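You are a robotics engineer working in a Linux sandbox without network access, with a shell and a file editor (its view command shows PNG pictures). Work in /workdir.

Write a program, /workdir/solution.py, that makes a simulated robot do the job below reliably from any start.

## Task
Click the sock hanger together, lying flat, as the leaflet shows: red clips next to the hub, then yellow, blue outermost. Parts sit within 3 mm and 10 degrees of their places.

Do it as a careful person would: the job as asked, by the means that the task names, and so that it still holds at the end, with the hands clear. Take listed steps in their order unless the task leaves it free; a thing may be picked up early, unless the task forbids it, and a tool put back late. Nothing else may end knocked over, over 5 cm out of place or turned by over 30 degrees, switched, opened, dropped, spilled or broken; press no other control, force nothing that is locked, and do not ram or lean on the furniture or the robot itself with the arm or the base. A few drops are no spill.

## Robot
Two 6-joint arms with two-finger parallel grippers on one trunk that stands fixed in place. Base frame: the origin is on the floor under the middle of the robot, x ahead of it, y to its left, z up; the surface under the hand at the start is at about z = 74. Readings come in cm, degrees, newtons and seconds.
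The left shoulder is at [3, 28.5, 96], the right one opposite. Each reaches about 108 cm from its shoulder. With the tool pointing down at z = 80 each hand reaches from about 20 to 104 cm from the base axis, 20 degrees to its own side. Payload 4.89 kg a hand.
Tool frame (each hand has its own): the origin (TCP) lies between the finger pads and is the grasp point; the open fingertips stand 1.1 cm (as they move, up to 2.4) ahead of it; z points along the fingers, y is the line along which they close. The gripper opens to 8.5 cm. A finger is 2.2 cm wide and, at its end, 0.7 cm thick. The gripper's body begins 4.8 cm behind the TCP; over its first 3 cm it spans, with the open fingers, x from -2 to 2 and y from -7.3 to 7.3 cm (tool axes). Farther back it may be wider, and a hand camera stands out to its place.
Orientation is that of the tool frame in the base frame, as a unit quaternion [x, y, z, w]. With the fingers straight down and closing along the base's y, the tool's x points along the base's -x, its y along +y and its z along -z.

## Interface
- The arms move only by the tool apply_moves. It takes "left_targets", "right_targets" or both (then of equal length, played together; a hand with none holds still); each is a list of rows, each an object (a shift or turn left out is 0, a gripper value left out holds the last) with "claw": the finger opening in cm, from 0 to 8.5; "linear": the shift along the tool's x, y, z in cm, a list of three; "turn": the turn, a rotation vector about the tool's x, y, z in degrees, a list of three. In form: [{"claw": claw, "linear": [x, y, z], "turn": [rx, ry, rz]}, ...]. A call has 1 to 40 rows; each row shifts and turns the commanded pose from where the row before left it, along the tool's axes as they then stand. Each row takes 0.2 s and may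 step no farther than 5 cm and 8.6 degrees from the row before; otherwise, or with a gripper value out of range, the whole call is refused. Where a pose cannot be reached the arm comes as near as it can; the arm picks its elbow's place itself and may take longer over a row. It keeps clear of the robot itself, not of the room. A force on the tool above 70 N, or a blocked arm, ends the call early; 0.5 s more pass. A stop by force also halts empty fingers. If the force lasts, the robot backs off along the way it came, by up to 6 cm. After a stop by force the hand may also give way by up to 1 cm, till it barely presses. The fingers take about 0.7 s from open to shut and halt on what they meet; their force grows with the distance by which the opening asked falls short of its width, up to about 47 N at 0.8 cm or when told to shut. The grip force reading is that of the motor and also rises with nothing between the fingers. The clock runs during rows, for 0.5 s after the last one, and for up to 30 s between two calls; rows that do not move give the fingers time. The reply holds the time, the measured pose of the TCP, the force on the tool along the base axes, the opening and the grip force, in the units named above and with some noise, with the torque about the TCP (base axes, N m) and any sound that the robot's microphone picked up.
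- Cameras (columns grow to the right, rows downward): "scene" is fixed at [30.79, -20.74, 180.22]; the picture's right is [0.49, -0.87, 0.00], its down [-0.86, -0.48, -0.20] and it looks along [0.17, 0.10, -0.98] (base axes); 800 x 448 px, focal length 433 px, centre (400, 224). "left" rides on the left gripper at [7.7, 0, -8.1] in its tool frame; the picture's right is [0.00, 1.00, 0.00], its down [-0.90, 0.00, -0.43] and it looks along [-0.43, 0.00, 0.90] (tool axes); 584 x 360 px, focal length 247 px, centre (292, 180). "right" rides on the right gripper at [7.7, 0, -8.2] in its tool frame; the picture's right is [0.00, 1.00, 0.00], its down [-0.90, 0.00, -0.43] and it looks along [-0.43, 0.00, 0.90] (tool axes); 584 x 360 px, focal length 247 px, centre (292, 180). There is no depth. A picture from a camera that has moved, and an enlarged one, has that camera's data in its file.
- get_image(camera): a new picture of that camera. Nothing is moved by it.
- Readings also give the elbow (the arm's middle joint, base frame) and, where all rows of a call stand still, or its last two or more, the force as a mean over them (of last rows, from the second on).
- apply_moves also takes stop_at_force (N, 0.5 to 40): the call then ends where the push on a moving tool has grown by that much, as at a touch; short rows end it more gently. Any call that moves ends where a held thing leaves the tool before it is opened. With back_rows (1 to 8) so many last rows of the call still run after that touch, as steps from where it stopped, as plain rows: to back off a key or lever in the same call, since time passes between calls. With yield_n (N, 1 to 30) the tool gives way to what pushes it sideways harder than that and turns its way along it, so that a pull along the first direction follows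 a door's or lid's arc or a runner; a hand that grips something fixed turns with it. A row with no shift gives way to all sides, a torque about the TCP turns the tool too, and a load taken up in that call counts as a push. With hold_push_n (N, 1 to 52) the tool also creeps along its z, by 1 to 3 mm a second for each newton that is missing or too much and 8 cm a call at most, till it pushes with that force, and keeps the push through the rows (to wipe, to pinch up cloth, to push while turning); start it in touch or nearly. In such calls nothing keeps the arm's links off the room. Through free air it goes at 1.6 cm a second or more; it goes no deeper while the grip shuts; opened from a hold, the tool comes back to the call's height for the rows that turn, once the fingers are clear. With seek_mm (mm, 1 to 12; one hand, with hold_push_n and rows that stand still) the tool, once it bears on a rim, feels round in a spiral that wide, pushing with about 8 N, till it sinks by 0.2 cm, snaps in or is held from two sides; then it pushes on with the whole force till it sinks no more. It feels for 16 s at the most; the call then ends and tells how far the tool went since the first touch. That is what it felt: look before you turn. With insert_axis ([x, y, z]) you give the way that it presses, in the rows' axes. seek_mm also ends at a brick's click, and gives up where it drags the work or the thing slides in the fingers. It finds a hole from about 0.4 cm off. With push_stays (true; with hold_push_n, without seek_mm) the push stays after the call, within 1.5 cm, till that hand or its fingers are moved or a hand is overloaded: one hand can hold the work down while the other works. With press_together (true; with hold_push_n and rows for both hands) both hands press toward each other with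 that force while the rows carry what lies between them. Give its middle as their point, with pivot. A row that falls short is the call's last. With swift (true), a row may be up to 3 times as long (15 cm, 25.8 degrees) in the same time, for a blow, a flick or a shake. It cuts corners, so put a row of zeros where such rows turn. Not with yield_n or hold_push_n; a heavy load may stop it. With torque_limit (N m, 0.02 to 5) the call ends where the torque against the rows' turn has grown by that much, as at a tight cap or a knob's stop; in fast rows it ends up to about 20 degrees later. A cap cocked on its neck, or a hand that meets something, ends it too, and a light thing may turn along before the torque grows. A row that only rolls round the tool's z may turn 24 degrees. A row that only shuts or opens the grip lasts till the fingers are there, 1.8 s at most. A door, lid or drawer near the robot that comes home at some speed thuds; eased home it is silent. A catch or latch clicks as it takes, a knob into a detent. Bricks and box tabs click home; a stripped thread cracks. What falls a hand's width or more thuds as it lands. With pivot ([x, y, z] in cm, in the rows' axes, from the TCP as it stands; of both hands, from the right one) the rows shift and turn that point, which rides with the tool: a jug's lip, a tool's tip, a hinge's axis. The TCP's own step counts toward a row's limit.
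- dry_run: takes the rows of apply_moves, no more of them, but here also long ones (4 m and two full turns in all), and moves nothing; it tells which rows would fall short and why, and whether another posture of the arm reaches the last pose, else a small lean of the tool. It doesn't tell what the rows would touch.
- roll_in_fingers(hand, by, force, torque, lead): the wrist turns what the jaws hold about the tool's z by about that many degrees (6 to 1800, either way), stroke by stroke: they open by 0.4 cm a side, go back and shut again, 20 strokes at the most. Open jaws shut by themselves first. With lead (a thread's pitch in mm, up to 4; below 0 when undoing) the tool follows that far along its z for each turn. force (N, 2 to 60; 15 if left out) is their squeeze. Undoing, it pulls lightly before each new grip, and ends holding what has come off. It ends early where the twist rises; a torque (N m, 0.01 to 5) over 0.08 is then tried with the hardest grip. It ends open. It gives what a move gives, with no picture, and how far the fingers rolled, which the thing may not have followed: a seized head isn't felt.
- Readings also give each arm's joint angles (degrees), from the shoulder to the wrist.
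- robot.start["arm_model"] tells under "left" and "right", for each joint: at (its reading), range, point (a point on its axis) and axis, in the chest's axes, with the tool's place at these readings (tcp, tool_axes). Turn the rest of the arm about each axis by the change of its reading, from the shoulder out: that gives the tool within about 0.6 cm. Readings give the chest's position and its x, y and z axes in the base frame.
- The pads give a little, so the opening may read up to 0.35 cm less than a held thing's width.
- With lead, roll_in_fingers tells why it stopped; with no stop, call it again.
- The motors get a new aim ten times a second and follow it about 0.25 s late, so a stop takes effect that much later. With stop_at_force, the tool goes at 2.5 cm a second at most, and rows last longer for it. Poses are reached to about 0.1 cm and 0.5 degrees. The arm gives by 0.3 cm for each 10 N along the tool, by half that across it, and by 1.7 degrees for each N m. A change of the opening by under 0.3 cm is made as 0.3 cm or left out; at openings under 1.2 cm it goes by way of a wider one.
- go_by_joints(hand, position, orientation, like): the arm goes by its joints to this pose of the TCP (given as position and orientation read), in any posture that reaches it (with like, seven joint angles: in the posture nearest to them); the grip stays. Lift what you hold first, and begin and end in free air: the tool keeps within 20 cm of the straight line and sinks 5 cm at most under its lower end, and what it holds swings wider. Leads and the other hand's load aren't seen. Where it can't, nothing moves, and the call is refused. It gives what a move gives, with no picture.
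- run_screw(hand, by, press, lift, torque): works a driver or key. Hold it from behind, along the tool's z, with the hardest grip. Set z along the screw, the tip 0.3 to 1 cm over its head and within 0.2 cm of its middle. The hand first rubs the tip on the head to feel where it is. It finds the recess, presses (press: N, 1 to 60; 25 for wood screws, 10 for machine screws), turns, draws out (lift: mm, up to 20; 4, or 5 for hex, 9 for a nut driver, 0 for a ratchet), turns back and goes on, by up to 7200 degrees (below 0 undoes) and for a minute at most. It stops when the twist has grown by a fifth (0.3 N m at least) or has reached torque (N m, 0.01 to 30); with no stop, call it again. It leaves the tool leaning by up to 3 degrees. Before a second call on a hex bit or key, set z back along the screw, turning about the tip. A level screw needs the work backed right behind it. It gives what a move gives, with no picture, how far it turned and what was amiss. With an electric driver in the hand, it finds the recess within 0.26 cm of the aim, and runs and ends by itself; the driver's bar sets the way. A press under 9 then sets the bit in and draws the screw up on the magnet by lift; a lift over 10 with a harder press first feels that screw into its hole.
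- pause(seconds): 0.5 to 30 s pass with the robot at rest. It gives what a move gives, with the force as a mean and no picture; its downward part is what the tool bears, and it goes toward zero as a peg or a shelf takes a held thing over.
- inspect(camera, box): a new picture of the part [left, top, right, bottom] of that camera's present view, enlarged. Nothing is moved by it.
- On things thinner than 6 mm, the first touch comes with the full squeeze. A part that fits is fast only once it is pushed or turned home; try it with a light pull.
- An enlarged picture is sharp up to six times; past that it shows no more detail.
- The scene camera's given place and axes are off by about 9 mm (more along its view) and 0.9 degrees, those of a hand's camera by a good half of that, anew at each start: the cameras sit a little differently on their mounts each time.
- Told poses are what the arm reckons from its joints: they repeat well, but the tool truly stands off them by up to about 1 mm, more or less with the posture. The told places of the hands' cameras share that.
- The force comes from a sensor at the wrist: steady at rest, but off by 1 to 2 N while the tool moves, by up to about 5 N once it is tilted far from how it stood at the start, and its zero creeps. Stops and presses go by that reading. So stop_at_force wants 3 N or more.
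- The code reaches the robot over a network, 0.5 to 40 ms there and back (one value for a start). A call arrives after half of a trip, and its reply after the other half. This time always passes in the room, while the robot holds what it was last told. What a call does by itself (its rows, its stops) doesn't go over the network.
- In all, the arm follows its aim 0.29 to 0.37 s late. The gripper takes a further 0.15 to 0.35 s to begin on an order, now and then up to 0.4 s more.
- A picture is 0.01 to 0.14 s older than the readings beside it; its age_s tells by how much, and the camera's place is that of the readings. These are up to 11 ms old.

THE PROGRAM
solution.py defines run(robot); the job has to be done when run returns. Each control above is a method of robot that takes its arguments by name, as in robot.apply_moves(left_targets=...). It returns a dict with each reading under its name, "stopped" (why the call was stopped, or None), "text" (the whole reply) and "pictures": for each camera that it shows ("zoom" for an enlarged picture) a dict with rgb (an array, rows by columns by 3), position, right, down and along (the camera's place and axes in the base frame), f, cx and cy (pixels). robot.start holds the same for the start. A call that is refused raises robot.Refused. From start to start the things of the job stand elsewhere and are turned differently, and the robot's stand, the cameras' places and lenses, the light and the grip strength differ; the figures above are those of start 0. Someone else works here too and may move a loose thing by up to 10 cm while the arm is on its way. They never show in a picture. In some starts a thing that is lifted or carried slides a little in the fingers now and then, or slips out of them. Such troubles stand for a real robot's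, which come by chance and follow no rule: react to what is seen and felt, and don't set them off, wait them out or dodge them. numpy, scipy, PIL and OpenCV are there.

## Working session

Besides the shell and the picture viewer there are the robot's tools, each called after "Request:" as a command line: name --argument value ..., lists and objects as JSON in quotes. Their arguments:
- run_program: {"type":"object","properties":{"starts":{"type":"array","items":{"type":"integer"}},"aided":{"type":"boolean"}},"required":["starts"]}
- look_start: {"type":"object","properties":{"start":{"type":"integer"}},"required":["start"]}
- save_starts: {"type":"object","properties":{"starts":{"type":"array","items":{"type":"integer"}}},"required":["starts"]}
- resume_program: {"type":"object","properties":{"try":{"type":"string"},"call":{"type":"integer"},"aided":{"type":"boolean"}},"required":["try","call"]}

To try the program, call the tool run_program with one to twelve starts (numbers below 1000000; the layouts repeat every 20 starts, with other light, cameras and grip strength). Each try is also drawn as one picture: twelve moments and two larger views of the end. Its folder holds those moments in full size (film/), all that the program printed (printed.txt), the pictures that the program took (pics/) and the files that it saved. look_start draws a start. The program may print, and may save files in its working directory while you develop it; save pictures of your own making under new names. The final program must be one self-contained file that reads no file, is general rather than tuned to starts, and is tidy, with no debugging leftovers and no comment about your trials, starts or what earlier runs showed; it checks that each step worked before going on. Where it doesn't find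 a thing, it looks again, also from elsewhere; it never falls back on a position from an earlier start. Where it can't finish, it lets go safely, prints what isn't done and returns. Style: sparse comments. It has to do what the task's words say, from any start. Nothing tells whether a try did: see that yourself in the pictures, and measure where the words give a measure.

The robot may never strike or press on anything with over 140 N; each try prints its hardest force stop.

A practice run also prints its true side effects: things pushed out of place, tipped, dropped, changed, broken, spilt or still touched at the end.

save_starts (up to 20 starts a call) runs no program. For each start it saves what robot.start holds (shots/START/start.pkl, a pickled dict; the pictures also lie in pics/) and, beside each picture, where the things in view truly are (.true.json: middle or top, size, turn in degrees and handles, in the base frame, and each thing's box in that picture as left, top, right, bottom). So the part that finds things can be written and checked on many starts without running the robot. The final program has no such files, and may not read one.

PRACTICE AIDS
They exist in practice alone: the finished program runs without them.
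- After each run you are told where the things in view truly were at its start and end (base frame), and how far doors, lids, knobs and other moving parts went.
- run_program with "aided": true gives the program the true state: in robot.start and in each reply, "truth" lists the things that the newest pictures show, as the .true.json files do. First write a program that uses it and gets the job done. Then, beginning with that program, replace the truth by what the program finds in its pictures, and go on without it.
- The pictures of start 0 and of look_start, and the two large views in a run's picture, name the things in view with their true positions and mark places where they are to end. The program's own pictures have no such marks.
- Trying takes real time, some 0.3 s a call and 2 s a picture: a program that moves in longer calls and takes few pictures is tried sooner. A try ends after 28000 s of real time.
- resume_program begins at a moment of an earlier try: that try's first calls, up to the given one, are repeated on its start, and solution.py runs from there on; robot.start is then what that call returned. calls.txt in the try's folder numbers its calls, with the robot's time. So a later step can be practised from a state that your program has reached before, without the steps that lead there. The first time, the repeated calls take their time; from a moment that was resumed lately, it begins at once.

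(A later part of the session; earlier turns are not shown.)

```bash
cd /workdir && cat dev/b_vis.py && cat dev/c_hand.py
```

```text
# ---------------------------------------------------------------- seeing

CELL = 0.25
# How far a fit may shift (cm) and turn (rad) a part from where it is expected.
FIRM = (0.05, 0.05, 0.02, 0.005, 0.005, 0.02)
FLAT = (2, 2, 0.03, 0.01, 0.01, 0.3)
LOOSE = (2, 2, 0.6, 0.1, 0.1, 0.3)
GRID = np.dstack(np.meshgrid(np.arange(20, 105, CELL), np.arange(-75, 75, CELL), indexing='ij'))


def square(side):
    return np.ones((side, side), np.uint8)


def stamp(pieces, size=GRID.shape[:2], origin=GRID[0, 0]):
    """The cells that these shapes cover, seen from above."""
    canvas = np.zeros(size, np.uint8)
    for shape, pose in pieces:
        for outline in shape.outlines:
            corners = np.round((at(pose, outline)[:, :2] - origin)[:, ::-1] / CELL * 8).astype(np.int32)
            cv2.fillConvexPoly(canvas, cv2.convexHull(corners), 1, shift=3)
    return canvas


def read_map(cells, points):
    k = np.clip(np.round((points[..., :2] - GRID[0, 0]) / CELL).astype(int), 0, np.array(cells.shape) - 1)
    return cells[k[..., 0], k[..., 1]]


def tint(rgb, colour):
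    """How strongly pixels show a colour; near zero or below for wood and grey."""
    r, g, b = np.moveaxis(np.asarray(rgb, np.float32), -1, 0)
    light = np.maximum(np.maximum(r, g), b) + 25
    if colour == 'teal':
        return (g - r - np.maximum(b - g, 0) - np.maximum(g - b, 0) / 2) / light
    if colour == 'blue':
        return (np.minimum(b - r, 2 * (b - g))) / light
    if colour == 'red':
        return (r - g - np.abs(g - b)) / light
    if colour == 'yellow':
        return (g - b - 1.5 * np.abs(r - g)) / light
    dark = np.minimum(r, b) + 25
    return np.log(dark / 280) / 2 + 0.6 * dark / light


class View:
    """A picture with its camera's pose, and the shapes that stand in the way."""

    def __init__(self, picture, fix, blockers=()):
        self.rgb, self.f = picture['rgb'], picture['f']
        self.centre = np.array([picture['cx'], picture['cy']]) - 0.5
        axes = np.array([picture['right'], picture['down'], picture['along']]).T
        self.told = frame(picture['position'], rot=Rotation.from_matrix(axes).as_matrix())
        self.pose = self.told @ fix
        self.blockers = list(blockers)
        c = self.rgb.astype(np.float32)
        self.tones = cv2.GaussianBlur(np.dstack(
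            [c.mean(2), 1.5 * (c[..., 0] - c[..., 1]), 1.5 * (c[..., 2] - c[..., :2].mean(2))]), (0, 0), 0.8)

    def pixel(self, in_camera):
        return self.f * in_camera[..., :2] / np.maximum(in_camera[..., 2:], 0.5) + self.centre

    def project(self, points):
        return self.pixel(at(inv(self.pose), points))

    def scale(self, point):
        return self.f / max(1.0, at(inv(self.pose), point)[2])

    def shows(self, points, blockers=()):
        u, (h, w) = self.project(points), self.rgb.shape[:2]
        ok = (u[:, 0] > 4) & (u[:, 0] < w - 5) & (u[:, 1] > 4) & (u[:, 1] < h - 5)
        for shape, pose in [*self.blockers, *blockers]:
            back = inv(pose)
            ok[ok] = ~blocked(at(back, points[ok]), at(back, self.pose[:3, 3]), shape.solids, 0.08)
        return ok

    def edges(self, shape, pose, blockers=()):
        """The edge points that should show: in the part's frame, in the picture, and their normals there."""
        to_camera = inv(self.pose) @ pose
        eye = inv(to_camera)[:3, 3]
        sight = unit(eye - shape.point)
        f1, f2 = (sight * shape.n1).sum(1), (sight * shape.n2).sum(1)
        rim, ridge = (f1 > 0) != (f2 > 0), unit(shape.n1 + shape.n2)
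        ok = (np.maximum(f1, f2) > 0.12) & (rim | (shape.rounding == 0))
        ok[ok] = ~blocked((shape.point + 0.03 * ridge + 0.02 * sight)[ok], eye, shape.solids)
        graze = unit(np.cross(shape.along, sight))
        graze *= np.sign((graze * ridge).sum(1))[:, None]
        points = shape.point + shape.rounding[:, None] * (graze - shape.n1 - shape.n2)
        ok[ok] = self.shows(at(pose, points[ok]), blockers)
        u = self.pixel(at(to_camera, points[ok]))
        t = unit(self.pixel(at(to_camera, (points + 0.01 * shape.along)[ok])) - u)
        return points[ok], u, np.c_[-t[:, 1], t[:, 0]]

    def steps(self, u, normal, reach):
        """Offset and strength of the likeliest step in tone along each normal."""
        k = int(np.ceil(reach)) + 2
        s, side = np.arange(-k, k + 1.0), normal[:, ::-1] * (-1, 1)
        profile = 0
        for shift in (-2, 0, 2):
            grid = ((u + shift * side)[:, None] + s[:, None] * normal[:, None]).astype(np.float32)
            profile = profile + cv2.remap(self.tones, grid, None, cv2.INTER_LINEAR, borderMode=cv2.BORDER_REPLICATE)
        slope = norm(profile[:, 2:] - profile[:, :-2], axis=2) / 6
        a, b, c, s = slope[:, :-2], slope[:, 1:-1], slope[:, 2:], s[2:-2]
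        merit = np.where((b >= a) & (b > c) & (b > 2), np.sqrt(b) * np.exp(-(s / reach) ** 2), 0)
        pick = np.arange(len(u)), merit.argmax(1)
        a, b, c = a[pick], b[pick], c[pick]
        return s[pick[1]] + np.clip((a - c) / 2 / np.minimum(a - 2 * b + c, -1e-6), -0.5, 0.5), b * (merit[pick] > 0)

    def colour_at(self, shape, pose, blockers=()):
        points = at(pose, shape.skin)
        u = np.round(self.project(points[self.shows(points, blockers)])).astype(int)
        return np.median(self.rgb[u[:, 1], u[:, 0]], axis=0) if len(u) else None

    def scan(self, shape, guess, shifts, turns, grain, blockers=(), keep=3):
        """The poses, among these shifts and turns of a guess, whose edges best match the picture."""
        blur = max(0.8, 0.5 * grain * self.scale(at(guess, shape.middle)))
        smooth = cv2.GaussianBlur(self.tones, (0, 0), blur)
        gx, gy = (cv2.Sobel(smooth, cv2.CV_32F, *d) * (blur + 0.6) / 8 for d in ((1, 0), (0, 1)))
        tensor = np.dstack([(gx * gx - gy * gy).sum(2), 2 * (gx * gy).sum(2)])
        found = []
        for turn in turns:
            pose = turn @ guess
            points, _, n = self.edges(shape, pose, blockers)
            if len(points) < 20:
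                continue
            every = slice(None, None, 1 + len(points) // 250)
            points, n = at(pose, points[every]), n[every]
            grid = self.project(points[None] + shifts[:, None]).astype(np.float32)
            t = cv2.remap(tensor, grid, None, cv2.INTER_LINEAR)
            across = t[..., 0] * (n[:, 0] ** 2 - n[:, 1] ** 2) + t[..., 1] * 2 * n[:, 0] * n[:, 1]
            across = np.sqrt(np.maximum(across, 0))
            merit = (across / (across + 10)).mean(1)
            found += [(merit[k], frame(shifts[k]) @ pose) for k in np.argsort(-merit)[:12]]
        best = []
        for _, pose in sorted(found, key=lambda item: -item[0]):
            if all(norm(at(pose, shape.corners) - at(other, shape.corners), axis=1).mean() > 2.5 * grain for other in best):
                best.append(pose)
            if len(best) == keep:
                break
        return best

    def fit(self, shape, pose, prior, spread, blockers=(), reaches=(0.2, 0.14, 0.1, 0.07, 0.05, 0.05)):
        """Pulls a pose onto the picture's edges; spread says how far it may leave the prior."""
        stiff = np.diag(np.asarray(spread, float) ** -2)
        for reach in reaches:
            points, u, n = self.edges(shape, pose, blockers)
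            if len(points) < 20:
                return Match(pose, 0.0, np.zeros((6, 6)), len(points))
            to_camera = inv(self.pose) @ pose
            q = at(to_camera, points)
            k = self.f / np.median(q[:, 2])
            offset, strength = self.steps(u, n, max(1.5, reach * k))
            pull = (np.c_[n, -(n * q[:, :2]).sum(1) / q[:, 2]] * self.f / q[:, 2:]) @ to_camera[:3, :3]
            J, move, soft = np.c_[pull, np.cross(points, pull)], np.zeros(6), max(0.7, 0.3 * reach * k)
            for power in (0.5, 0.5, 1, 2, 2):
                w = np.minimum(strength / 12, 1) / (1 + ((offset - J @ move) / soft) ** 2) ** power / (3 * soft) ** 2
                info = J.T @ (w[:, None] * J)
                move = np.linalg.solve(info + stiff, J.T @ (w * offset) - stiff @ gap(inv(prior) @ pose))
            pose = pose @ nudge(move)
        agree = (strength > 0) & (np.abs(offset - J @ move) < max(1.0, 0.025 * k))
        return Match(pose, agree.mean(), info, len(points))

    def best(self, shape, guesses, grain, spread, blockers):
        reaches = (2 * grain, 1.4 * grain, grain, 0.1, 0.07, 0.05, 0.05)
        matches = [self.fit(shape, pose, pose, spread, blockers, reaches) for pose in guesses]
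        return likeliest(matches)

    def find(self, shape, guess, span=0.8, yaws=(0, -3, 3), spread=FLAT, blockers=()):
        """The best match for a part that lies about as guessed."""
        middle = at(guess, shape.middle)
        grain = max(0.1, span / 12, 1.5 / self.scale(middle))
        line = np.arange(-np.ceil(span / grain), np.ceil(span / grain) + 1) * grain
        shifts = np.array([(x, y, 0) for x in line for y in line])
        turns = [about(middle, frame(yaw=yaw)) for yaw in yaws]
        return self.best(shape, self.scan(shape, guess, shifts, turns, grain, blockers), grain, spread, blockers)

    def find_held(self, shape, held, spread=FIRM):
        """The best match for a part between the pads, which it may have slid or pivoted along."""
        guess = self.tool @ held
        match = self.best(shape, [guess], 0.1, spread, ())
        if match.score > 0.92:
            return match
        match = match.unless(self.best(shape, [guess], 0.1, LOOSE, ()))
        if match.score > 0.8:
            return match
        line = np.arange(-12, 13) * 0.12
        shifts = np.array([(x, 0, z) for x in line for z in line[8:]]) @ self.tool[:3, :3].T
        turns = [self.tool @ spin('y', pitch) @ inv(self.tool) for pitch in range(-30, 31, 3)]
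        return match.unless(self.best(shape, self.scan(shape, guess, shifts, turns, 0.12, keep=6), 0.12, LOOSE, ()))

    def plan(self, z):
        """The picture laid out on the grid at this height, and the cells that it shows."""
        points = np.dstack([GRID, np.full(GRID.shape[:2], z)])
        rgb = cv2.remap(self.rgb, self.project(points).astype(np.float32), None, cv2.INTER_LINEAR)
        seen = self.shows(points[::2, ::2].reshape(-1, 3)).reshape(len(GRID) // 2, -1).astype(np.uint8)
        return rgb, cv2.erode(cv2.resize(seen, GRID.shape[1::-1]), square(3)) > 0

    def spot(self, shape, colour, z, ignore, keep=3):
        """Rough poses where the picture has this colour in this outline, likeliest first."""
        rgb, seen = self.plan(z + 0.8)
        seen &= ~ignore
        if seen.sum() < 500:
            return []
        shade = tint(rgb, colour)
        usual = np.median(shade[seen])
        shade = np.clip(shade - (usual if colour == 'white' else max(usual, 0.03)), 0, 0.6 if colour == 'white' else 0.3) * seen
        half = int(shape.radius / CELL) + 6
        poses = [frame(yaw=yaw) @ frame(-shape.middle * (1, 1, 0))
                 for yaw in np.linspace(0, 360, 1 if colour == 'white' else int(9 * shape.radius), endpoint=False)]
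        top, which = np.full(seen.shape, -1.0), np.zeros(seen.shape, int)
        for k, pose in enumerate(poses):
            inside = stamp([(shape, pose)], (2 * half + 1,) * 2, -half * CELL)
            ring = cv2.dilate(inside, square(7)) - cv2.dilate(inside, square(3))
            merit = cv2.filter2D(shade, -1, inside / inside.sum() - ring / ring.sum())
            which[merit > top] = k
            top = np.maximum(top, merit)
        found = []
        while len(found) < keep and top.max() > 0.045:
            cell = np.unravel_index(top.argmax(), top.shape)
            found.append((top[cell], frame((*GRID[cell], z)) @ poses[which[cell]]))
            top[cv2.dilate(stamp([(shape, found[-1][1])]), square(9)) > 0] = -1
        return found

    def wood(self, z):
        """The cells that show the table top's warm colour, and those where an edge runs."""
        rgb, seen = self.plan(z)
        c = cv2.GaussianBlur(rgb.astype(np.float32), (0, 0), 1.2)
        fingers = (c.max(2) < 55) & (cv2.erode(seen.astype(np.uint8), square(33)) == 0)
        seen = cv2.erode((seen & ~fingers).astype(np.uint8), square(13)) > 0
        warmth = (c[..., 0] + c[..., 1] - 2 * c[..., 2]) / (c[..., 0] + c[..., 1] + 30)
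        light = np.log(c.mean(2) + 20)
        slope = np.hypot(cv2.Sobel(light, cv2.CV_32F, 1, 0), cv2.Sobel(light, cv2.CV_32F, 0, 1)) / 8
        usual = np.percentile(warmth[seen & (norm(GRID - (58, 0), axis=2) < 30)], 70)
        return seen & (warmth > 0.7 * usual), seen & (slope > 0.07)


class Match:
    def __init__(self, pose, score, info, count):
        self.pose, self.score, self.info, self.count = pose, score, info, count
        self.evidence = (score - 0.4) * np.sqrt(count)

    def unless(self, other):
        """This match, unless the other is clearly better."""
        return other if other.evidence > self.evidence + 1.2 else self


def likeliest(matches):
    return max(matches, key=lambda match: match.evidence, default=Match(np.eye(4), 0.0, np.zeros((6, 6)), 0))


# ---------------------------------------------------------------- moving

def tool_at(p, yaw=0.0):
    return frame(p, yaw) @ DOWN


def upright(tool):
    return tool_at(tool[:3, 3], yaw_of(tool @ DOWN))


class Hand:
    def __init__(self, robot, name, table):
        self.robot, self.name, self.table = robot, name, table
        self.fix, self.snaps, self.holding = np.eye(4), 0, None
        self.read(robot.start)
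        self.aim = self.pose
        self.first = View(robot.start['pictures'][name], self.fix)
        self.mount = inv(self.pose) @ self.first.told

        model = robot.start['arm_model'][name]
        points, axes = np.array([*model['point'], model['tcp']]), np.array(model['axis'])
        in_plane = points - np.outer(points @ axes[1], axes[1])
        self.base = points[0] + robot.start['chest position']
        self.side = np.sign(self.base[1])
        self.offset = (points[-1] - points[0]) @ axes[1]
        self.span = norm(in_plane[3] - in_plane[1]) + norm(in_plane[4] - in_plane[3])
        self.wrist = norm((in_plane[-1] - in_plane[4])[:2]), (in_plane[4] - in_plane[-1])[2]
        self.roll_limit = min(np.abs(model['range'][-1])) - 8

    def read(self, reply):
        self.reply = reply
        quat = reply[self.name + '_orientation']
        self.pose = frame(reply[self.name + '_position'], rot=Rotation.from_quat(quat).as_matrix())
        self.width = reply[self.name + '_gripper_width']
        self.force = np.array(reply[self.name + '_wrist_force'])
        self.snaps += any(line.startswith('heard') and ('snap' in line or 'click' in line)
                          for line in reply['text'].splitlines())
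        return reply

    def heading(self, p):
        d = p[:2] - self.base[:2]
        return (np.arctan2(d[1], d[0]) - np.arcsin(np.clip(self.offset / norm(d), -1, 1))) / DEG

    def roll(self, pose):
        """The last joint's turn from the middle of its range, with the tool pointing down."""
        return wrap(yaw_of(pose @ DOWN) - self.heading(pose[:3, 3]))

    def spare_reach(self, p):
        d = np.asarray(p) - self.base
        out = np.sqrt(np.maximum(d[..., 0] ** 2 + d[..., 1] ** 2 - self.offset ** 2, 0)) - self.wrist[0]
        return 0.98 * self.span - np.hypot(out, d[..., 2] + self.wrist[1])

    def reaches(self, pose):
        return self.spare_reach(pose[:3, 3]) > 0 and abs(self.roll(pose)) < self.roll_limit

    def between(self, a, b, shares):
        """Poses on the way from a to b, turning the way round that the last joint allows."""
        turn = self.roll(b) - self.roll(a) + self.heading(b[:3, 3]) - self.heading(a[:3, 3])
        lean_a, lean_b = gap(inv(upright(a)) @ a), gap(inv(upright(b)) @ b)
        return [tool_at(a[:3, 3] + t * (b[:3, 3] - a[:3, 3]), yaw_of(a @ DOWN) + t * turn)
                @ nudge(lean_a + t * (lean_b - lean_a)) for t in shares]

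    def path(self, goals):
        poses = [self.aim]
        for goal in goals:
            marks = self.between(poses[-1], goal, np.linspace(0, 1, 5))
            moves = np.array([gap(inv(a) @ b) for a, b in zip(marks, marks[1:])])
            rows = max(norm(moves[:, :3], axis=1).sum() / 3.5, norm(moves[:, 3:], axis=1).sum() / (6.5 * DEG))
            t = np.linspace(0, 1, int(np.ceil(rows - 0.02)) + 2)[1:]
            poses += self.between(poses[-1], goal, t - 0.25 * np.sin(2 * np.pi * t) / (2 * np.pi))
        return poses[1:]

    def play(self, poses, claw=None, **options):
        for first in range(0, len(poses), 40):
            rows, aim = [], self.aim
            for pose in poses[first:first + 40]:
                d = gap(inv(aim) @ pose)
                rows.append({'linear': d[:3].tolist(), 'turn': (d[3:] / DEG).tolist()})
                if claw is not None:
                    rows[-1]['claw'] = float(claw)
                aim = pose
            reply = self.read(self.robot.apply_moves(**{self.name + '_targets': rows}, **options))
            self.aim = self.pose if reply['stopped'] else aim
            if reply['stopped']:
                break
        return reply

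    def move(self, *goals, claw=None):
        """Moves through free air and comes to rest; says whether it got there."""
        reply = self.play(self.path(goals) + [goals[-1]] * 2, claw)
        miss = gap(inv(self.aim) @ self.pose)
        there = norm(miss[:3]) < 0.5 and norm(miss[3:]) < 2 * DEG
        self.aim = self.aim @ nudge(miss * (0.3 if there else 1))
        return there and not reply['stopped']

    def travel(self, goal, claw=None):
        """Goes up first and comes down last."""
        z = max(self.aim[2, 3], goal[2, 3], self.table + 7.5)
        legs = [raised(T, z - T[2, 3]) for T in (self.aim, goal) if z > T[2, 3] + 0.3]
        return self.move(*legs, goal, claw=claw)

    def feel(self, goal, newtons):
        """Moves slowly until it is there or meets this force; says whether something stopped it."""
        n = int(np.ceil(norm(goal[:3, 3] - self.aim[:3, 3]) / 0.25 + 0.01))
        poses = self.between(self.aim, goal, np.linspace(0, 1, n + 1)[1:])
        return bool(self.play(poses, stop_at_force=newtons)['stopped'])

    def grip(self, width):
        self.play([self.aim] * 3, width)

    def park(self):
        home = tool_at((45, 50 * self.side, self.table + 32))
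        if norm(home[:3, 3] - self.aim[:3, 3]) > 2:
            self.travel(home)

    def preview(self, tool):
        """The view that the camera would have from this pose of the tool."""
        view = copy.copy(self.first)
        view.pose, view.blockers = tool @ self.mount @ self.fix, [(gripper_shape(self.width), tool)]
        return view

    def look(self, points=None):
        """A picture from this hand's camera, enlarged to the given points."""
        if points is None:
            picture = self.robot.get_image(camera=self.name)['pictures'][self.name]
        else:
            size = np.array(self.first.rgb.shape[1::-1])
            u = np.clip(self.preview(self.pose).project(points), 0, size)
            half = size / 2 * np.clip(((np.ptp(u, axis=0) + 16) / size).max(), 1 / 6, 1)
            middle = np.clip((u.min(0) + u.max(0)) / 2, half, size - half)
            box = [round(v) for v in (*(middle - half), *(middle + half))]
            picture = self.robot.inspect(camera=self.name, box=box)['pictures']['zoom']
        view = View(picture, self.fix)
        view.tool = view.told @ inv(self.mount)
        view.blockers.append((gripper_shape(self.width), view.tool))
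        return view
```

```bash
cd /workdir && sed -n 1,420p dev/d_job.py
```

```text
# ---------------------------------------------------------------- the job

TABLE = 74.0
TRAY_FLOOR = 0.5
LIFT = 3.2
HARDEST_PRESS = 58
# Ways to take a part: x, y, height of the fingertips, yaw, width. The first is close enough to the eye to press with.
GRIPS = {
    'hub': [(0, 0, 0.6, 90, 5.4), (0, -2.2, 0.6, 90, 4.0)],
    'right arm': [(1.3, 0, 0.6, 0, 2.2), (7.3, -0.26, 0.15, 0, 2.7), (11.7, -0.26, 0.15, 0, 2.7)],
    'left arm': [(-1.3, 0, 0.6, 0, 2.2), (-7.3, -0.26, 0.15, 0, 2.7), (-11.7, -0.26, 0.15, 0, 2.7)],
    'hook': [(0, 0.5, 0.6, 90, 2.3), (0, 3.0, 0.3, 90, 1.0), (2.45, 7.2, 0.3, 90, 0.9)],
    'cover': [(0, 0, 0.25, 90, 5.4)],
    'clip': [(0, -0.5, 0.6, 90, 1.8), (0, -3.4, 0.4, 90, 1.8)],
}
# Ways to take a part that has rolled over: its roll about its length, the point for the fingertips, width.
ROLLED_GRIPS = {
    'right arm': [(-90, (7.3, -0.8, 0.23), 0.46), (-180, (7.3, -0.26, 0.9), 2.7)],
    'left arm': [(-90, (-7.3, -0.8, 0.23), 0.46), (-180, (-7.3, -0.26, 0.9), 2.7)],
    'clip': [(-90, (0.2, -3, 0.58), 1.16), (90, (-0.2, -3, 0.58), 1.16), (-180, (0, -3.4, 0.7), 1.8)],
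}
CLIP_COLOURS = ('red', 'yellow', 'blue')
HAND_CORNERS = np.array([(x, y, z) for x, w, z in ((-3, 7.5, -4.5), (3, 7.5, -4.5), (11, 3, -6)) for y in (-w, w)])


    """This attempt came to nothing; the step may be tried anew."""


class Failed(Exception):
    pass


class Part:
    def __init__(self, name, kind, colour, base=None, seat=(0, 0, 0)):
        self.name, self.kind, self.colour, self.base = name, kind, colour, base
        self.shape, self.seat = SHAPES[kind], frame(seat)
        self.place = base.place @ self.seat if base else self.seat
        self.along, self.across = 'xy' if 'arm' in kind else 'yx'
        self.pose, self.lost, self.mounted, self.misses = None, True, base is None, 0

    def target(self):
        return self.base.pose @ self.seat

    def outline(self, near=None, within=4.5):
        points = self.shape.point[::3]
        return points if near is None else points[norm((points - near)[:, :2], axis=1) < within]

    def fallen(self, flat):
        """Poses in which a fall may have left it: leaning, on its side or on its back."""
        slope = 0.7 / self.shape.radius / DEG
        for roll in (0, -20, 20, *(grip[0] for grip in ROLLED_GRIPS.get(self.kind, ()))):
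            for pitch in (0, -slope, slope):
                pose = flat @ about(self.shape.middle, spin(self.across, pitch) @ spin(self.along, roll))
                yield raised(pose, flat[2, 3] - at(pose, self.shape.corners)[:, 2].min())

    def rolled(self):
        """The entry of ROLLED_GRIPS for the way it lies, or None if it is right side up."""
        return max([None, *ROLLED_GRIPS.get(self.kind, ())],
                   key=lambda grip: (self.pose @ spin(self.along, -grip[0] if grip else 0))[2, 2])

    def grips(self):
        if not self.rolled():
            return [(tool_at((x, y, z + tip(width)), yaw), width) for x, y, z, yaw, width in GRIPS[self.kind]]
        roll, point, width = self.rolled()
        turn = spin(self.along, roll)
        return [(inv(turn) @ tool_at(at(turn, point) + tip(width) * UP, GRIPS[self.kind][0][3]), width)]


def tool_for(pose, held):
    """Where the tool goes to bring a held part to this pose; it leans only if it must."""
    tool = pose @ inv(held)
    if tilt_of(tool @ DOWN) < 2.5:
        tool = upright(tool)
    return frame(pose[:3, 3] - at(tool, held[:3, 3])) @ tool


class Job:
    def __init__(self, robot):
        self.hands = [Hand(robot, name, TABLE) for name in ('left', 'right')]
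        self.hub = hub = Part('hub', 'hub', 'white')
        arms = {k: Part(name, name, 'teal', hub, (2.1 * k, 0, 0)) for k, name in ((1, 'right arm'), (-1, 'left arm'))}
        self.parts = [hub, *arms.values(), Part('hook', 'hook', 'teal', hub, (0, 2.4, 0)),
                      Part('cover', 'cover', 'white', hub, (0, 0, 1.44))]
        self.parts += [Part(f'{colour} clip of the {arm.name}', 'clip', colour, arm, (x * k, -0.8, 0))
                       for colour, x in zip(CLIP_COLOURS, (5, 9.5, 14)) for k, arm in arms.items()]
        self.bare = np.zeros(GRID.shape[:2], np.uint8)
        self.leaflet = np.zeros(GRID.shape[:2])

    def do(self):
        self.survey()
        first, second = sorted(self.hands, key=lambda hand: norm(hand.base - self.hub.pose[:3, 3]))
        self.persist(self.calibrate, first)
        self.persist(self.make_room, [first])
        self.persist(self.calibrate, second)
        for part in self.parts[1:]:
            self.persist(self.mount, part)

    def persist(self, step, *args):
        for _ in range(12):
            try:
                return step(*args)
            except Again as trouble:
                print('Trying again:', trouble)
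                last = trouble
        raise Failed(last)

    def use(self, hand):
        for other in self.hands:
            if other is not hand:
                other.park()
        return hand

    def nearest_hand(self, pose):
        return min(self.hands, key=lambda hand: norm(hand.base - pose[:3, 3]))

    def others(self, *parts):
        return [(p.shape, p.pose) for p in self.parts if p not in parts and not p.lost]

    def hanger(self):
        return [p for p in self.parts if p.mounted]

    def place(self, part, pose):
        """Notes where a part is; what is clicked to it goes along."""
        for other in self.hanger() if part.mounted else [part]:
            other.pose, other.lost = pose @ inv(part.place) @ other.place, False

    def forget(self, part):
        for other in self.hanger() if part.mounted else [part]:
            other.lost, other.misses = True, 0

    def lose(self, part, why):
        self.forget(part)
        return Again(f'the {part.name} {why}')

    # ------------------------------------------------------------ finding

    def survey(self):
        for hand in self.hands:
            hand.move(raised(hand.aim, max(0, hand.table + 34 - hand.aim[2, 3])))
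        wood, edges = self.bare > 0, self.bare > 0
        for hand in self.hands:
            for x in (42, 66):
                hand.travel(tool_at((x, 22 * hand.side, hand.table + 34)), 8.5)
                view = hand.look()
                warm, sharp = view.wood(hand.table)
                wood, edges = wood | warm, edges | sharp
                self.recognise(hand, view, self.parts, 0.14)
        self.find(self.hub)

        hub = self.hub.pose[:2, 3]
        from_hub = norm(GRID - hub, axis=2)
        _, blots, stats, _ = cv2.connectedComponentsWithStats((~wood | edges).astype(np.uint8))
        bare = (blots == 0) | (stats[blots, cv2.CC_STAT_AREA] < 5 / CELL ** 2) | (from_hub < 6.5)
        _, patches = cv2.connectedComponents(cv2.morphologyEx(bare.astype(np.uint8), cv2.MORPH_OPEN, square(11)))
        self.bare = (patches == read_map(patches, hub)).astype(np.uint8)

        # The leaflet leans back from where the bare table ends behind the hub.
        behind = np.maximum.accumulate((self.bare == 0) & (GRID[..., 0] > hub[0]), axis=0)
        behind &= (self.bare[np.searchsorted(GRID[:, 0, 0], hub[0])] > 0) & (np.abs(GRID[..., 1] - hub[1]) < 25)
        self.leaflet = 2 * CELL * cv2.distanceTransform(behind.astype(np.uint8), cv2.DIST_L2, 5)

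    def recognise(self, hand, view, parts, least):
        """Looks for lost parts in a wide view and confirms each in an enlarged one."""
        for part in parts:
            if not part.lost:
                continue
            shape, colour = part.shape, part.colour
            if part.mounted and len(self.hanger()) > 1:
                shape, colour = joined([(p.shape, p.place) for p in self.hanger()]), 'teal'
            alike = [(p.shape, p.pose) for p in self.parts[1:] if not p.lost and p.colour == colour]
            ignore = (cv2.dilate(stamp(alike), square(5)) > 0) | (self.leaflet > 3)
            matches = []
            for merit, guess in view.spot(shape, colour, hand.table + 0.3, ignore):
                if merit < least or likeliest(matches).score > 0.84 or view.shows(at(guess, shape.corners)).mean() < 0.7:
                    continue
                close = hand.look(at(guess, shape.corners))
                yaws = range(0, 360, 10) if shape is SHAPES['hub'] else (0, -4, 4, 180, 176, 184)
                match = close.find(shape, guess, 1.5, yaws, LOOSE)
                if match.score < 0.88 and part.pose is not None and not part.mounted:
                    match = match.unless(likeliest(close.find(shape, pose, 1.5, yaws, LOOSE) for pose in part.fallen(guess)))
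                known = any(norm(at(match.pose, shape.middle) - at(pose, other.middle)) < 1.5 for other, pose in alike)
                if self.credible(hand, close, part, match) and not known:
                    matches.append(match)
            if matches:
                self.place(part, self.settled(hand, part, likeliest(matches).pose))

    def credible(self, hand, view, part, match):
        if match.score < 0.7 or match.count < 40 or not -1.5 < match.pose[2, 3] - hand.table < 4:
            return False
        if part.kind != 'clip':
            return True
        rgb = view.colour_at(part.shape, match.pose)
        return rgb is None or max(CLIP_COLOURS, key=lambda colour: tint(rgb, colour)) == part.colour

    def settled(self, hand, part, pose):
        if part.mounted:
            return levelled(pose, hand.table + part.place[2, 3])
        return levelled(pose, pose[2, 3]) if tilt_of(pose) * DEG * part.shape.radius < 0.2 else pose

    def find(self, part):
        if not part.lost:
            return
        places = [] if part.pose is None else [(*at(part.pose, part.shape.middle)[:2] + shift, height)
                                                for shift, height in (((-3, 0), 16), ((-6, 0), 34))]
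        places += [(x, y, 34) for y in (0, 30, -30) for x in (46, 64)]
        for x, y, height in places:
            hand = self.use(self.nearest_hand(frame((x, y, 0))))
            hand.travel(tool_at((x, y, hand.table + height)), 8.5)
            self.recognise(hand, hand.look(), [part], 0.05)
            if not part.lost:
                return
        raise Failed(f'the {part.name} is nowhere to be seen')

    def measure(self, hand, part):
        view, others = hand.look(at(part.pose, part.outline())), self.others(part)
        match = likeliest(view.find(part.shape, levelled(part.pose, hand.table + z), 1.4, blockers=others)
                          for z in ([part.place[2, 3]] if part.mounted else [TRAY_FLOOR, 0]))
        if match.score < 0.9 and not part.mounted:
            match = match.unless(view.find(part.shape, part.pose, 1.4, spread=LOOSE, blockers=others))
        if not self.credible(hand, view, part, match):
            raise self.lose(part, 'is not where it was')
        self.place(part, self.settled(hand, part, match.pose))

    def room(self, pieces):
        """For each cell, the distance to these pieces or to the end of the bare table."""
        return CELL * cv2.distanceTransform(self.bare & (1 - stamp(pieces)), cv2.DIST_L2, 5)

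    def near_leaflet(self, hand, tools, points):
        points = np.concatenate([at(tool, np.r_[points, HAND_CORNERS]) for tool in tools])
        return (read_map(self.leaflet, points + (1.5, 0, 0)) > np.maximum(points[:, 2] - hand.table, 0.5)).any()

    # ------------------------------------------------------------ getting ready

    def calibrate(self, hand):
        """Finds how the camera sits, from views all round the hub and a touch of the table."""
        hub, seen = self.hub, []
        self.find(hub)
        self.use(hand)
        for yaw, ahead, height in ((0, 3, 12.5), (-70, 5, 7.5), (70, 5, 7.5), (0, 0, 7.5)):
            hand.travel(tool_at(hub.pose[:3, 3] + at(frame(yaw=yaw), (ahead, 0, height)), yaw), 8.5)
            view = hand.look(at(hub.pose, hub.shape.corners * 1.3))
            match = view.find(hub.shape, hub.pose, 1.8, (0, -4, 4), (2, 2, 0.6, 0.03, 0.03, 0.3))
            if match.score < 0.6:
                raise self.lose(hub, 'is not where it was')
            cover = inv(match.info + 0.01 * np.eye(6)) + np.diag([0.02] * 3 + [0.001] * 3) ** 2
            seen.append((view.told, inv(view.pose) @ match.pose, np.linalg.cholesky(inv(cover)).T))

        def hub_pose(x):
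            return levelled(hub.pose, hand.table) @ frame((x[6], x[7], 0), x[8])

        def errors(x):
            return np.concatenate([x[:6] / (1, 1, 1, 0.02, 0.02, 0.02)] +
                                  [weight @ gap(inv(told @ nudge(x[:6]) @ part) @ hub_pose(x)) for told, part, weight in seen])

        result = least_squares(errors, np.zeros(9))
        if np.abs(result.fun).max() > 8:
            raise self.lose(hub, 'did not lie still')

        spots = GRID[self.room(self.others()) > 3.5]
        spot = spots[norm(spots - hub.pose[:2, 3] + (7, 0), axis=1).argmin()]
        touch = tool_at((*spot, hand.table + tip(0)))
        hand.travel(raised(touch, 2), 0)
        touched = hand.feel(raised(touch, -2), 4)
        rise = hand.pose[2, 3] - touch[2, 3]
        hand.move(raised(touch, 5))
        if not touched:
            raise Again('the table was not felt')
        hand.fix = inv(hand.mount) @ frame((0, 0, -rise)) @ hand.mount @ nudge(result.x[:6])
        self.place(hub, raised(hub_pose(result.x), rise))
        hand.table += rise

    def make_room(self, hands, *next_parts):
        """Shifts the hanger if it has no room where it lies or a seat is out of reach."""
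        self.find(self.hub)
        now = self.hub.pose
        outline = np.concatenate([at(p.place, p.shape.corners) for p in self.parts])
        seats = [(self.nearest_hand(p.pose), p.place[:3, 3] + 7 * UP) for p in self.parts if not p.mounted and not p.lost]

        def margin(room, places, yaw):
            body = places[:, None] + at(frame(yaw=yaw), outline)
            margins = [read_map(room, body).min(1) - 0.4, read_map(room, body + (3.5, 0, 0)).min(1) - 0.4]
            return np.min(margins + [hand.spare_reach(places + at(frame(yaw=yaw), p)) - 2 for hand, p in seats], axis=0)

        present = margin(self.room(self.others(*self.hanger(), *next_parts)), now[None, :3, 3], yaw_of(now))[0]
        if present > 0:
            return
        room = self.room(self.others(*self.hanger()))
        shifts = np.array([(x, y, 0) for x in range(-20, 21) for y in range(-16, 17)], float)
        options = []
        for yaw in range(-130, -49, 5):
            merit = np.minimum(margin(room, now[:3, 3] + shifts, yaw), 2) - 0.05 * norm(shifts, axis=1)
            options.append((merit.max() - 0.005 * abs(wrap(yaw - yaw_of(now))), yaw, merit.argmax()))
        _, yaw, k = max(options)
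        if margin(room, now[None, :3, 3] + shifts[k], yaw)[0] < present + 0.5:
            return
        handle = [p for p in self.hanger() if p.kind in ('hub', 'right arm', 'cover')][-1]
        hand = self.use(min(hands, key=lambda h: norm(h.base - now[:3, 3])))
        goal = frame(now[:3, 3] + shifts[k], yaw) @ handle.place
        held, _ = self.pick(hand, handle, goal)
        self.put_down(hand, handle, held, goal, 0.5)
        self.measure(hand, handle)

    # ------------------------------------------------------------ handling

    def fingers_fit(self, part, tool, width):
        tips = [(x, k * (width / 2 + y), tip(width)) for x in np.linspace(-1.1, 1.1, 5) for y in (0.1, 0.8, 1.45) for k in (1, -1)]
        return not any(blocked(at(inv(pose) @ tool, tips), at(inv(pose), tool[:3, 3] + 100 * UP), shape.solids, 0.05).any()
                       for shape, pose in self.others(part))

    def choose_grip(self, hand, part, goal):
        options = []
        for turn in range(0, 180, 30) if part.kind == 'cover' and not part.mounted else [0]:
            for rank, (way, width) in enumerate(part.grips()):
                for grip in (way, way @ spin('z', 180)):
                    start = part.pose @ frame(yaw=turn) @ grip
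                    end = start if part.rolled() else goal @ grip
                    a, b = hand.roll(start), hand.roll(end)
                    cost = (300 * rank + 0.3 * (abs(a) + abs(b)) + 0.5 * abs(a - b) + 200 * (not hand.reaches(end))
                            + 2000 * (not self.fingers_fit(part, start, width)))
                    if hand.reaches(start):
                        options.append((cost, turn, grip, width, rank))
        if not options:
            raise Failed(f'the {part.name} is out of reach')
        options.sort(key=lambda option: option[0])
        return options[part.misses % len(options)][1:]

    def pick(self, hand, part, goal):
        """Grips a part; gives its pose in the hand, and whether the grip is one to press with."""
        turn, grip, width, rank = self.choose_grip(hand, part, goal)
        part.pose = part.pose @ frame(yaw=turn)
        hand.travel(upright(raised(part.pose @ grip, 6)), width + 1.4)
        self.measure(hand, part)
        tool = part.pose @ grip
        hand.move(tool @ frame((0, 0, -1.9)))
        hand.feel(tool, 6)
        if norm(hand.pose[:3, 3] - tool[:3, 3]) < 0.35:
            hand.grip(0)
            view = hand.look(at(part.pose, part.outline(grip[:3, 3])))
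            match = view.find_held(part.shape, inv(view.tool) @ part.pose, FLAT)
            if abs(hand.width - width) < 0.35 and match.score > 0.65:
                hand.holding, part.misses = (part, hand.width), 0
                return inv(view.tool) @ match.pose, rank == 0
        self.let_go(hand, width)
        self.measure(hand, part)
        part.misses += 1
        raise Again(f'the fingers did not get the {part.name}')

    def let_go(self, hand, width):
        hand.aim, hand.holding = hand.pose, None
        hand.play([hand.aim] * 2, min(8.5, width + 1))
        hand.move(hand.aim @ frame((0, 0, -1.5)), upright(raised(hand.aim, 6)))

    def keep_hold(self, hand, held):
        part, width = hand.holding
        if abs(hand.width - width) > 0.35 or 'left the tool' in str(hand.reply['stopped']):
            self.place(part, levelled(hand.pose @ held, hand.table))
            self.let_go(hand, width)
            raise self.lose(part, 'slipped out')

    def carry(self, hand, held, goal, lift):
        part = hand.holding[0]
        start = raised(hand.aim, lift)
        for back in (0, 4, 8, 12):
            way = [start] + [frame((-back, 0, 0)) @ T for T in (start, goal) if back] + [goal]
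            if not self.near_leaflet(hand, hand.path(way), at(held, part.shape.corners)):
                break
        else:
            way = [start, goal]
        there = hand.move(*way)
        self.keep_hold(hand, held)
        return there

    def put_down(self, hand, part, held, pose, lift):
        tool = tool_for(pose, held)
        self.carry(hand, held, raised(tool, lift), lift)
        hand.feel(raised(hand.aim, -lift - 1.5), 4)
        self.keep_hold(hand, held)
        self.place(part, self.settled(hand, part, hand.pose @ held))
        if tilt_of(tool @ DOWN) > 30:
            hand.move(raised(hand.aim, 0.5))
        self.let_go(hand, hand.width)

    def put_aside(self, hand, part, held):
        """Lays a held part on bare table. One that had rolled over is tipped back toward its bottom."""
        roll = part.rolled()[0] if part.rolled() else 0
        rest = spin(part.along, np.sign(roll) * {0: 0, 90: 45, 180: 110}[abs(roll)])
        gripper = at(rest @ inv(held), np.concatenate(gripper_shape(hand.width + 1.4).outlines))
        body = np.r_[at(rest, part.shape.point[::3]), part.shape.point[::3], gripper]
        lowest = body[:, 2].min()
        body = body[body[:, 2] < lowest + 6]
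        planned = [] if roll else [(p.shape, self.hub.pose @ p.place) for p in self.parts]
        room = self.room(self.others(part) + planned)
        places = np.c_[GRID[::6, ::6].reshape(-1, 2), np.full(GRID[::6, ::6, 0].size, hand.table - lowest)]
        places = places[(read_map(room, places) > 1) & (hand.spare_reach(places + 8 * UP) > 4)]
        nearness = -0.02 * (norm(places - hand.pose[:3, 3], axis=1) + norm(places - part.target()[:3, 3], axis=1))
        options = []
        for yaw in range(0, 360, 15):
            merit = np.minimum(read_map(room, places[:, None] + at(frame(yaw=yaw), body)).min(1), 2) + nearness
            pose = frame(places[merit.argmax()], yaw) @ rest
            tool = pose @ inv(held)
            if hand.reaches(tool):
                # The wrist keeps clear of the table and the leaflet when the tool leans sideways.
                forward = abs((frame(yaw=-hand.heading(tool[:3, 3])) @ tool)[0, 2])
                options.append((merit.max() - 6 * forward - 0.003 * abs(wrap(yaw - yaw_of(part.target()))), pose))
        self.put_down(hand, part, held, max(options, key=lambda option: option[0])[1], LIFT)

    # ------------------------------------------------------------ clicking

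    def mount(self, part):
        hand = self.click(part)
        seated = self.on_seat(hand, part)
        if part.mounted and not seated:
            self.forget(self.hub)
            self.find(self.hub)
            hand = self.use(self.nearest_hand(part.pose))
            hand.travel(tool_at(part.pose[:3, 3] + 8 * UP), 6)
            seated = self.on_seat(hand, part)
        if not seated:
            part.mounted = False
```

```bash
cd /workdir && sed -n 408,540p dev/d_job.py && cat dev/dbg.py dev/sab.py lg.sh dev/off.py dev/ed.py; ls; ls runs 2>/dev/null | tail -30
```

```text
    # ------------------------------------------------------------ clicking

    def mount(self, part):
        hand = self.click(part)
        seated = self.on_seat(hand, part)
        if part.mounted and not seated:
            self.forget(self.hub)
            self.find(self.hub)
            hand = self.use(self.nearest_hand(part.pose))
            hand.travel(tool_at(part.pose[:3, 3] + 8 * UP), 6)
            seated = self.on_seat(hand, part)
        if not seated:
            part.mounted = False
            self.forget(self.hub)
            raise self.lose(part, 'is not on its seat')
        if not part.mounted:
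            raise Again(f'the {part.name} did not click')

    def click(self, part):
        """Fetches a part and presses it onto its stud; gives the hand that did it."""
        self.find(self.hub)
        self.find(part)
        self.make_room(self.hands, part)
        here, there = part.pose[:3, 3] + 8 * UP, part.target()[:3, 3] + 6 * UP
        hand = self.use(min(self.hands, key=lambda h: norm(here - h.base) + 100 * (h.spare_reach(here) < 0)
                            + 50 * (h.spare_reach(there) < 0)))
        held, firm = self.pick(hand, part, part.target())
        snaps = hand.snaps
        if part.rolled() or not (hand.reaches(tool_for(part.target(), held)) and self.thread(hand, part, held)):
            self.put_aside(hand, part, held)
            raise self.lose(part, 'needs another grip')
        if firm:
            self.press(hand, snaps)
        self.let_go(hand, hand.holding[1])
        if hand.snaps == snaps and self.on_seat(hand, part):
            tool = part.pose @ tool_at((0, 0, part.shape.corners[:, 2].max() + tip(0)), GRIPS[part.kind][0][3])
            tool = min(upright(tool), upright(tool) @ spin('z', 180), key=lambda T: abs(hand.roll(T)))
            hand.travel(raised(tool, 1.2), 0)
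            hand.feel(raised(tool, -0.3), 6)
            self.press(hand, snaps)
            hand.move(raised(tool, 5))
            hand.grip(6)
        part.mounted = hand.snaps > snaps
        return hand

    def vantage(self, hand, part, held):
        """A pose above the seat from which the camera sees much of it past the held part."""
        base, target = part.base, part.target()
        above = raised(tool_for(target, held), LIFT - part.seat[2, 3] / 2)
        options = []
        for ahead in (0, 2.5, 5):
            for side in (0, -2.2, 2.2, -4.4, 4.4):
                tool = frame(upright(above)[:3, :3] @ (-ahead, side, 0)) @ above
                blockers = self.others(part, base) + [(part.shape, tool @ held)]
                points = hand.preview(tool).edges(base.shape, base.pose, blockers)[0]
                seen = (norm((points - part.seat[:3, 3])[:, :2], axis=1) < 3.6).sum()
                risky = not hand.reaches(tool) or self.near_leaflet(hand, [tool], at(held, part.shape.corners))
                options.append((seen * (1 - 0.04 * np.hypot(ahead, side)) - 1000 * risky, tool))
        return max(options, key=lambda option: option[0])[1]

    def thread(self, hand, part, held):
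        """Sets the held part on its stud; says whether it went on. Keeps its pose in the hand up to date."""
        base = part.base
        for offset in (0, -0.13, 0.13):
            self.carry(hand, held, self.vantage(hand, part, held), 2 if offset else LIFT)
            view = hand.look(np.r_[at(base.pose, base.outline(part.seat[:3, 3])),
                                   at(hand.pose @ held, part.outline(inv(held)[:3, 3]))])
            mine = view.find_held(part.shape, held)
            if mine.score < 0.65:
                hand.play([hand.aim])
                self.keep_hold(hand, held)
                return False
            held[:] = inv(view.tool) @ mine.pose
            match = view.find(base.shape, base.pose, 1.4, blockers=self.others(part, base) + [(part.shape, mine.pose)])
            if match.score < 0.6:
                self.put_down(hand, part, held, part.pose, LIFT)
                raise self.lose(self.hub, 'is not where it was')
            self.place(base, self.settled(hand, base, match.pose))

            tool = tool_for(part.target(), held) @ frame((offset, 0, 0))
            if tilt_of(tool @ DOWN) > 20:
                return False
            hand.move(raised(tool, hand.aim[2, 3] - tool[2, 3]))
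            self.keep_hold(hand, held)
            hand.feel(raised(hand.aim, tool[2, 3] - 0.3 - hand.aim[2, 3]), 6)
            self.keep_hold(hand, held)
            if hand.pose[2, 3] - tool[2, 3] < 0.35:
                return True
        return False

    def press(self, hand, snaps):
        for _ in range(14):
            if hand.snaps > snaps or hand.force[2] > HARDEST_PRESS - 6:
                break
            if hand.play([raised(hand.aim, -0.25)])['stopped']:
                break

    def on_seat(self, hand, part):
        base, part.pose = part.base, part.target()
        view = hand.look(at(part.pose, np.r_[part.outline(0, 7), (4, 4, 0) * np.c_[rect(-1, 1, -1, 1), np.zeros(4)]]))
        mine = view.find(part.shape, part.pose, spread=LOOSE, blockers=self.others(part))
        if mine.score < 0.55:
            return False
        part.pose = mine.pose
        match = view.find(base.shape, base.pose, blockers=self.others(base))
        if match.score > 0.55:
            self.place(base, self.settled(hand, base, match.pose))
        elif not part.mounted:
            return False
        off = gap(inv(part.target()) @ mine.pose)
        return norm(off[:3]) < 0.3 and norm(off[3:5] if part.kind == 'cover' else off[3:]) < 8 * DEG

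    def clear(self):
        for hand in self.hands:
            if hand.holding:
                hand.feel(raised(hand.aim, hand.table + tip(hand.width) - hand.aim[2, 3]), 4)
                self.let_go(hand, hand.width)
            hand.park()


def run(robot):
    job = Job(robot)
    try:
        job.do()
    except (Failed, robot.Refused) as trouble:
        print('Stopped:', trouble)
    job.clear()
    missing = [part.name for part in job.parts if not part.mounted]
    print('Not clicked on: ' + ', '.join(missing) if missing else 'The hanger is clicked together.')


# ================= development hooks
import os as _os, pickle as _pickle, time as _time, sys as _sys, traceback as _tb
_N=[0]; _LOG=open('log.txt','w'); _T0=_time.time()
def log(*a): print(*a,file=_LOG,flush=True)
_print=print
def print(*a,**k):
    _print(*a,**k)
    if 'file' not in k: log('>>>',*a)
def overlay(view,items,name):
    img=view.rgb.copy()
    for (shape,pose,bl),col in zip(items,[(255,0,255),(255,128,0),(0,0,255)]*4):
        for q in view.edges(shape,pose,bl)[1]:
            cv2.circle(img,tuple(np.round(q*8).astype(int)),6,col,-1,cv2.LINE_AA,3)
    _N[0]+=1
    cv2.imwrite('ov%03d_%s.jpg'%(_N[0],name.replace(' ','_')),img[...,::-1])
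def f3(T):
    g=gap(T); return '[%.2f %.2f %.2f | %.1f %.1f %.1f]'%(*g[:3],*g[3:]/DEG)
def _kind(shape): return next((k for k,s in SHAPES.items() if s is shape),'joined')
_VIEWS=[]
def _wrap(cls,name,after):
    f=getattr(cls,name)
    def g(self,*a,**k):
        r=f(self,*a,**k); fr=_sys._getframe(1)
        while fr.f_code.co_name in('<genexpr>','likeliest'): fr=fr.f_back
        after(self,r,fr.f_code.co_name,*a,**k); return r
    setattr(cls,name,g)
def _a(v,m,who,shape,guess,*a,**k):
    overlay(v,[(shape,m.pose,k.get('blockers',()))],who+'_'+_kind(shape))
    log('  ov%03d'%_N[0],who,_kind(shape),'score %.2f n %d'%(m.score,m.count),'moved',f3(inv(guess)@m.pose),'at',np.round(m.pose[:3,3],2),'yaw %.1f tilt %.1f'%(yaw_of(m.pose),tilt_of(m.pose)))
_wrap(View,'find',_a)
def _a(v,m,who,shape,held,*a):
    overlay(v,[(shape,m.pose,())],who+'_held_'+_kind(shape))
    log('  ov%03d'%_N[0],who,'held',_kind(shape),'score %.2f n %d'%(m.score,m.count),'moved',f3(inv(v.tool@held)@m.pose))
_wrap(View,'find_held',_a)
def _a(h,r,who,poses,claw=None,**k):
    extra=[l for l in r['text'].split('\n') if l.startswith(('heard','stopped'))]
    fr=_sys._getframe(2); names=[]
    while fr and len(names)<3:
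        if fr.f_code.co_name not in('g','persist'): names.append(fr.f_code.co_name)
        fr=fr.f_back
    log('    t%.0f'%r['time'],h.name[0],'<'.join(names),np.round(h.pose[:3,3],2),'yaw %.0f'%yaw_of(h.pose@DOWN),'miss',np.round(h.pose[:3,3]-poses[-1][:3,3],2),'F',h.force,'w',h.width,r['stopped'] or '',extra or '')
_wrap(Hand,'play',_a)
def _a(h,v,who,*a,**k):
    _VIEWS.append(dict(hand=h.name,who=who,n=_N[0]+1,jpg=cv2.imencode('.png',v.rgb)[1],f=v.f,centre=v.centre,told=v.told,pose=v.pose,tool=v.tool,width=h.width,table=h.table))
_wrap(Hand,'look',_a)
def _a(j,r,who,hand): log('calibrated',hand.name,f3(hand.fix),'table %.2f'%hand.table)
_wrap(Job,'calibrate',_a)
_ls=least_squares
def least_squares(*a,**k):
    r=_ls(*a,**k); log('  residual %.1f'%np.abs(r.fun).max()); return r
def _a(j,r,who):
    cv2.imwrite('map.png',np.dstack([j.bare*120,j.bare*120+stamp(j.others())*100,np.clip(j.leaflet*20,0,255).astype(np.uint8)])[::-1,::-1]); log('survey lost',[p.name for p in j.parts if p.lost])
_wrap(Job,'survey',_a)
def _a(j,r,who,hand,part): log('  CHECK',part.name,r)
_wrap(Job,'on_seat',_a)
def _a(j,r,who,part): log('MOUNTED',part.name,'real %.0f'%(_time.time()-_T0))
_wrap(Job,'mount',_a)
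def _a(j,r,who,hand,part,held): log('  THREAD',r,'above seat',f3(inv(part.target())@hand.pose@held))
_wrap(Job,'thread',_a)
_run=run
def run(robot):
    try: _run(robot)
    except Exception: log(_tb.format_exc()); raise
    finally:
        _pickle.dump(_VIEWS,open('views.pkl','wb'))


# ================= practice-only sabotage
_done=set(); _rng=[None]; MODE=[None]
_init=Job.__init__
def _i(self,robot):
    _init(self,robot)
    seed=int(abs(robot.start['left_position'][0]*1000+robot.start['right_position'][1]*77)); _rng[0]=np.random.default_rng(seed)
    MODE[0]=MODES[seed%len(MODES)]; log('MODE',MODE[0],_os.getcwd())
Job.__init__=_i
_thread=Job.thread
def thread(self,hand,part,held):
    rng=_rng[0]
    if part.name in _done or MODE[0]=='none' or (part.kind=='clip' and rng.random()<0.4):
        _done.add(part.name); return _thread(self,hand,part,held)
    _done.add(part.name)
    if MODE[0]=='drop':
        a=raised(hand.aim,LIFT); t=rng.uniform(0.05,1)
        goal=hand.between(a,self.vantage(hand,part,held),[t])[0]
        hand.move(a,goal); hand.grip(hand.width+0.8); log('SABOTAGE dropped',part.name,'at %.2f'%t)
        self.keep_hold(hand,held)
    if MODE[0]=='roll' and part.kind in ROLLED_GRIPS:
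        roll=-180 if rng.random()<0.6 else -90
        real=Part.rolled; sp=spin
        ang=rng.choice([70,-70,-70])
        globals()['spin']=lambda axis,d: sp(axis,ang if abs(d) in(45,110) else d)
        Part.rolled=lambda p:(roll,)
        try: self.put_aside(hand,part,held)
        finally: Part.rolled=real; globals()['spin']=sp
        log('SABOTAGE rolled',part.name,ang)
        raise self.lose(part,'was rolled')
    return _thread(self,hand,part,held)
Job.thread=thread
#!/bin/bash
sed 's/stopped in row [0-9]* ([a-z]* hand): the force on the tool changed.*/FORCE/; s/stopped in row [0-9]* ([a-z]* hand): \(.\{30\}\).*/\1/; s/<click<mount//; s/<mount<do//; s/  */ /g' /workdir/runs/$1/log.txt | cut -c1-${W:-150}
import sys,pickle,time,glob,re
exec(open('/workdir/dev/a_geom.py').read()); exec(open('/workdir/dev/b_vis.py').read()); exec(open('/workdir/dev/c_hand.py').read()); exec(open('/workdir/dev/d_job.py').read())
def f3(T):
    g=gap(T); return '[%5.2f %5.2f %5.2f | %4.1f %4.1f %4.1f]'%(*g[:3],*g[3:]/DEG)
def load(run):
    return pickle.load(open(f'/workdir/runs/{run}/views.pkl','rb'))
def mkview(d):
    T=d['told']
    pic=dict(rgb=cv2.imdecode(d['jpg'],1),f=d['f'],cx=d['centre'][0]+.5,cy=d['centre'][1]+.5,right=T[:3,0],down=T[:3,1],along=T[:3,2],position=T[:3,3])
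    v=View(pic,inv(T)@d['pose']); v.tool=d['tool']; v.blockers.append((gripper_shape(d['width']),v.tool)); return v
def draw(view,items,k=1.0):
    img=cv2.resize(view.rgb,None,fx=k,fy=k,interpolation=cv2.INTER_CUBIC)
    for (shape,pose,bl),col in zip(items,[(255,0,255),(255,128,0),(0,0,255)]*4):
        for q in view.edges(shape,pose,bl)[1]:
            cv2.circle(img,tuple(np.round(((q+.5)*k-.5)*8).astype(int)),7,col,-1,cv2.LINE_AA,3)
    return img
def sheet(ims,cols=2,out='/tmp/s.png'):
    while len(ims)%cols: ims.append(ims[0]*0)
    cv2.imwrite(out,np.vstack([np.hstack(ims[k:k+cols]) for k in range(0,len(ims),cols)])[...,::-1])
def entries(run):
    V={d['n']:d for d in load(run)}; out=[]
    for l in open(f'/workdir/runs/{run}/log.txt'):
        m=re.match(r'\s+ov(\d+) (\w+) (held )?(.+?) score ([\d.]+) n (\d+) moved \[(.*?)\]( at \[(.*?)\] yaw (\S+))?',l)
        if m:
            n=int(m[1]); k=max(j for j in V if j<=n)
            out.append(dict(n=n,who=m[2],held=bool(m[3]),kind=m[4],score=float(m[5]),d=V[k],pose=frame([float(x) for x in m[9].split()],float(m[10])) if m[8] else None))
    return out
def sub(f,a,b,n=1):
    s=open(f).read(); assert s.count(a)==n,(f,a,s.count(a)); open(f,'w').write(s.replace(a,b))
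def block(f,start,end,new):
    s=open(f).read(); i=s.index(start); j=s.index(end,i); open(f,'w').write(s[:i]+new+s[j:])
A,B,C,D,G=['/workdir/dev/%s.py'%n for n in('a_geom','b_vis','c_hand','d_job','dbg')]
__pycache__
ctx.sh
dev
lg.sh
mk.sh
pics
runs
shots
solution.py
start0
008_start5
008_start7
008_start8
008_start9
009_start3
010_start0
011_start16
011_start17
011_start18
011_start3
011_start5
011_start8
012_start1
012_start10
012_start11
012_start12
012_start13
012_start14
012_start15
012_start2
012_start4
012_start6
012_start7
012_start9
013_start15
013_start19
013_start21
013_start22
013_start24
013_start27
```

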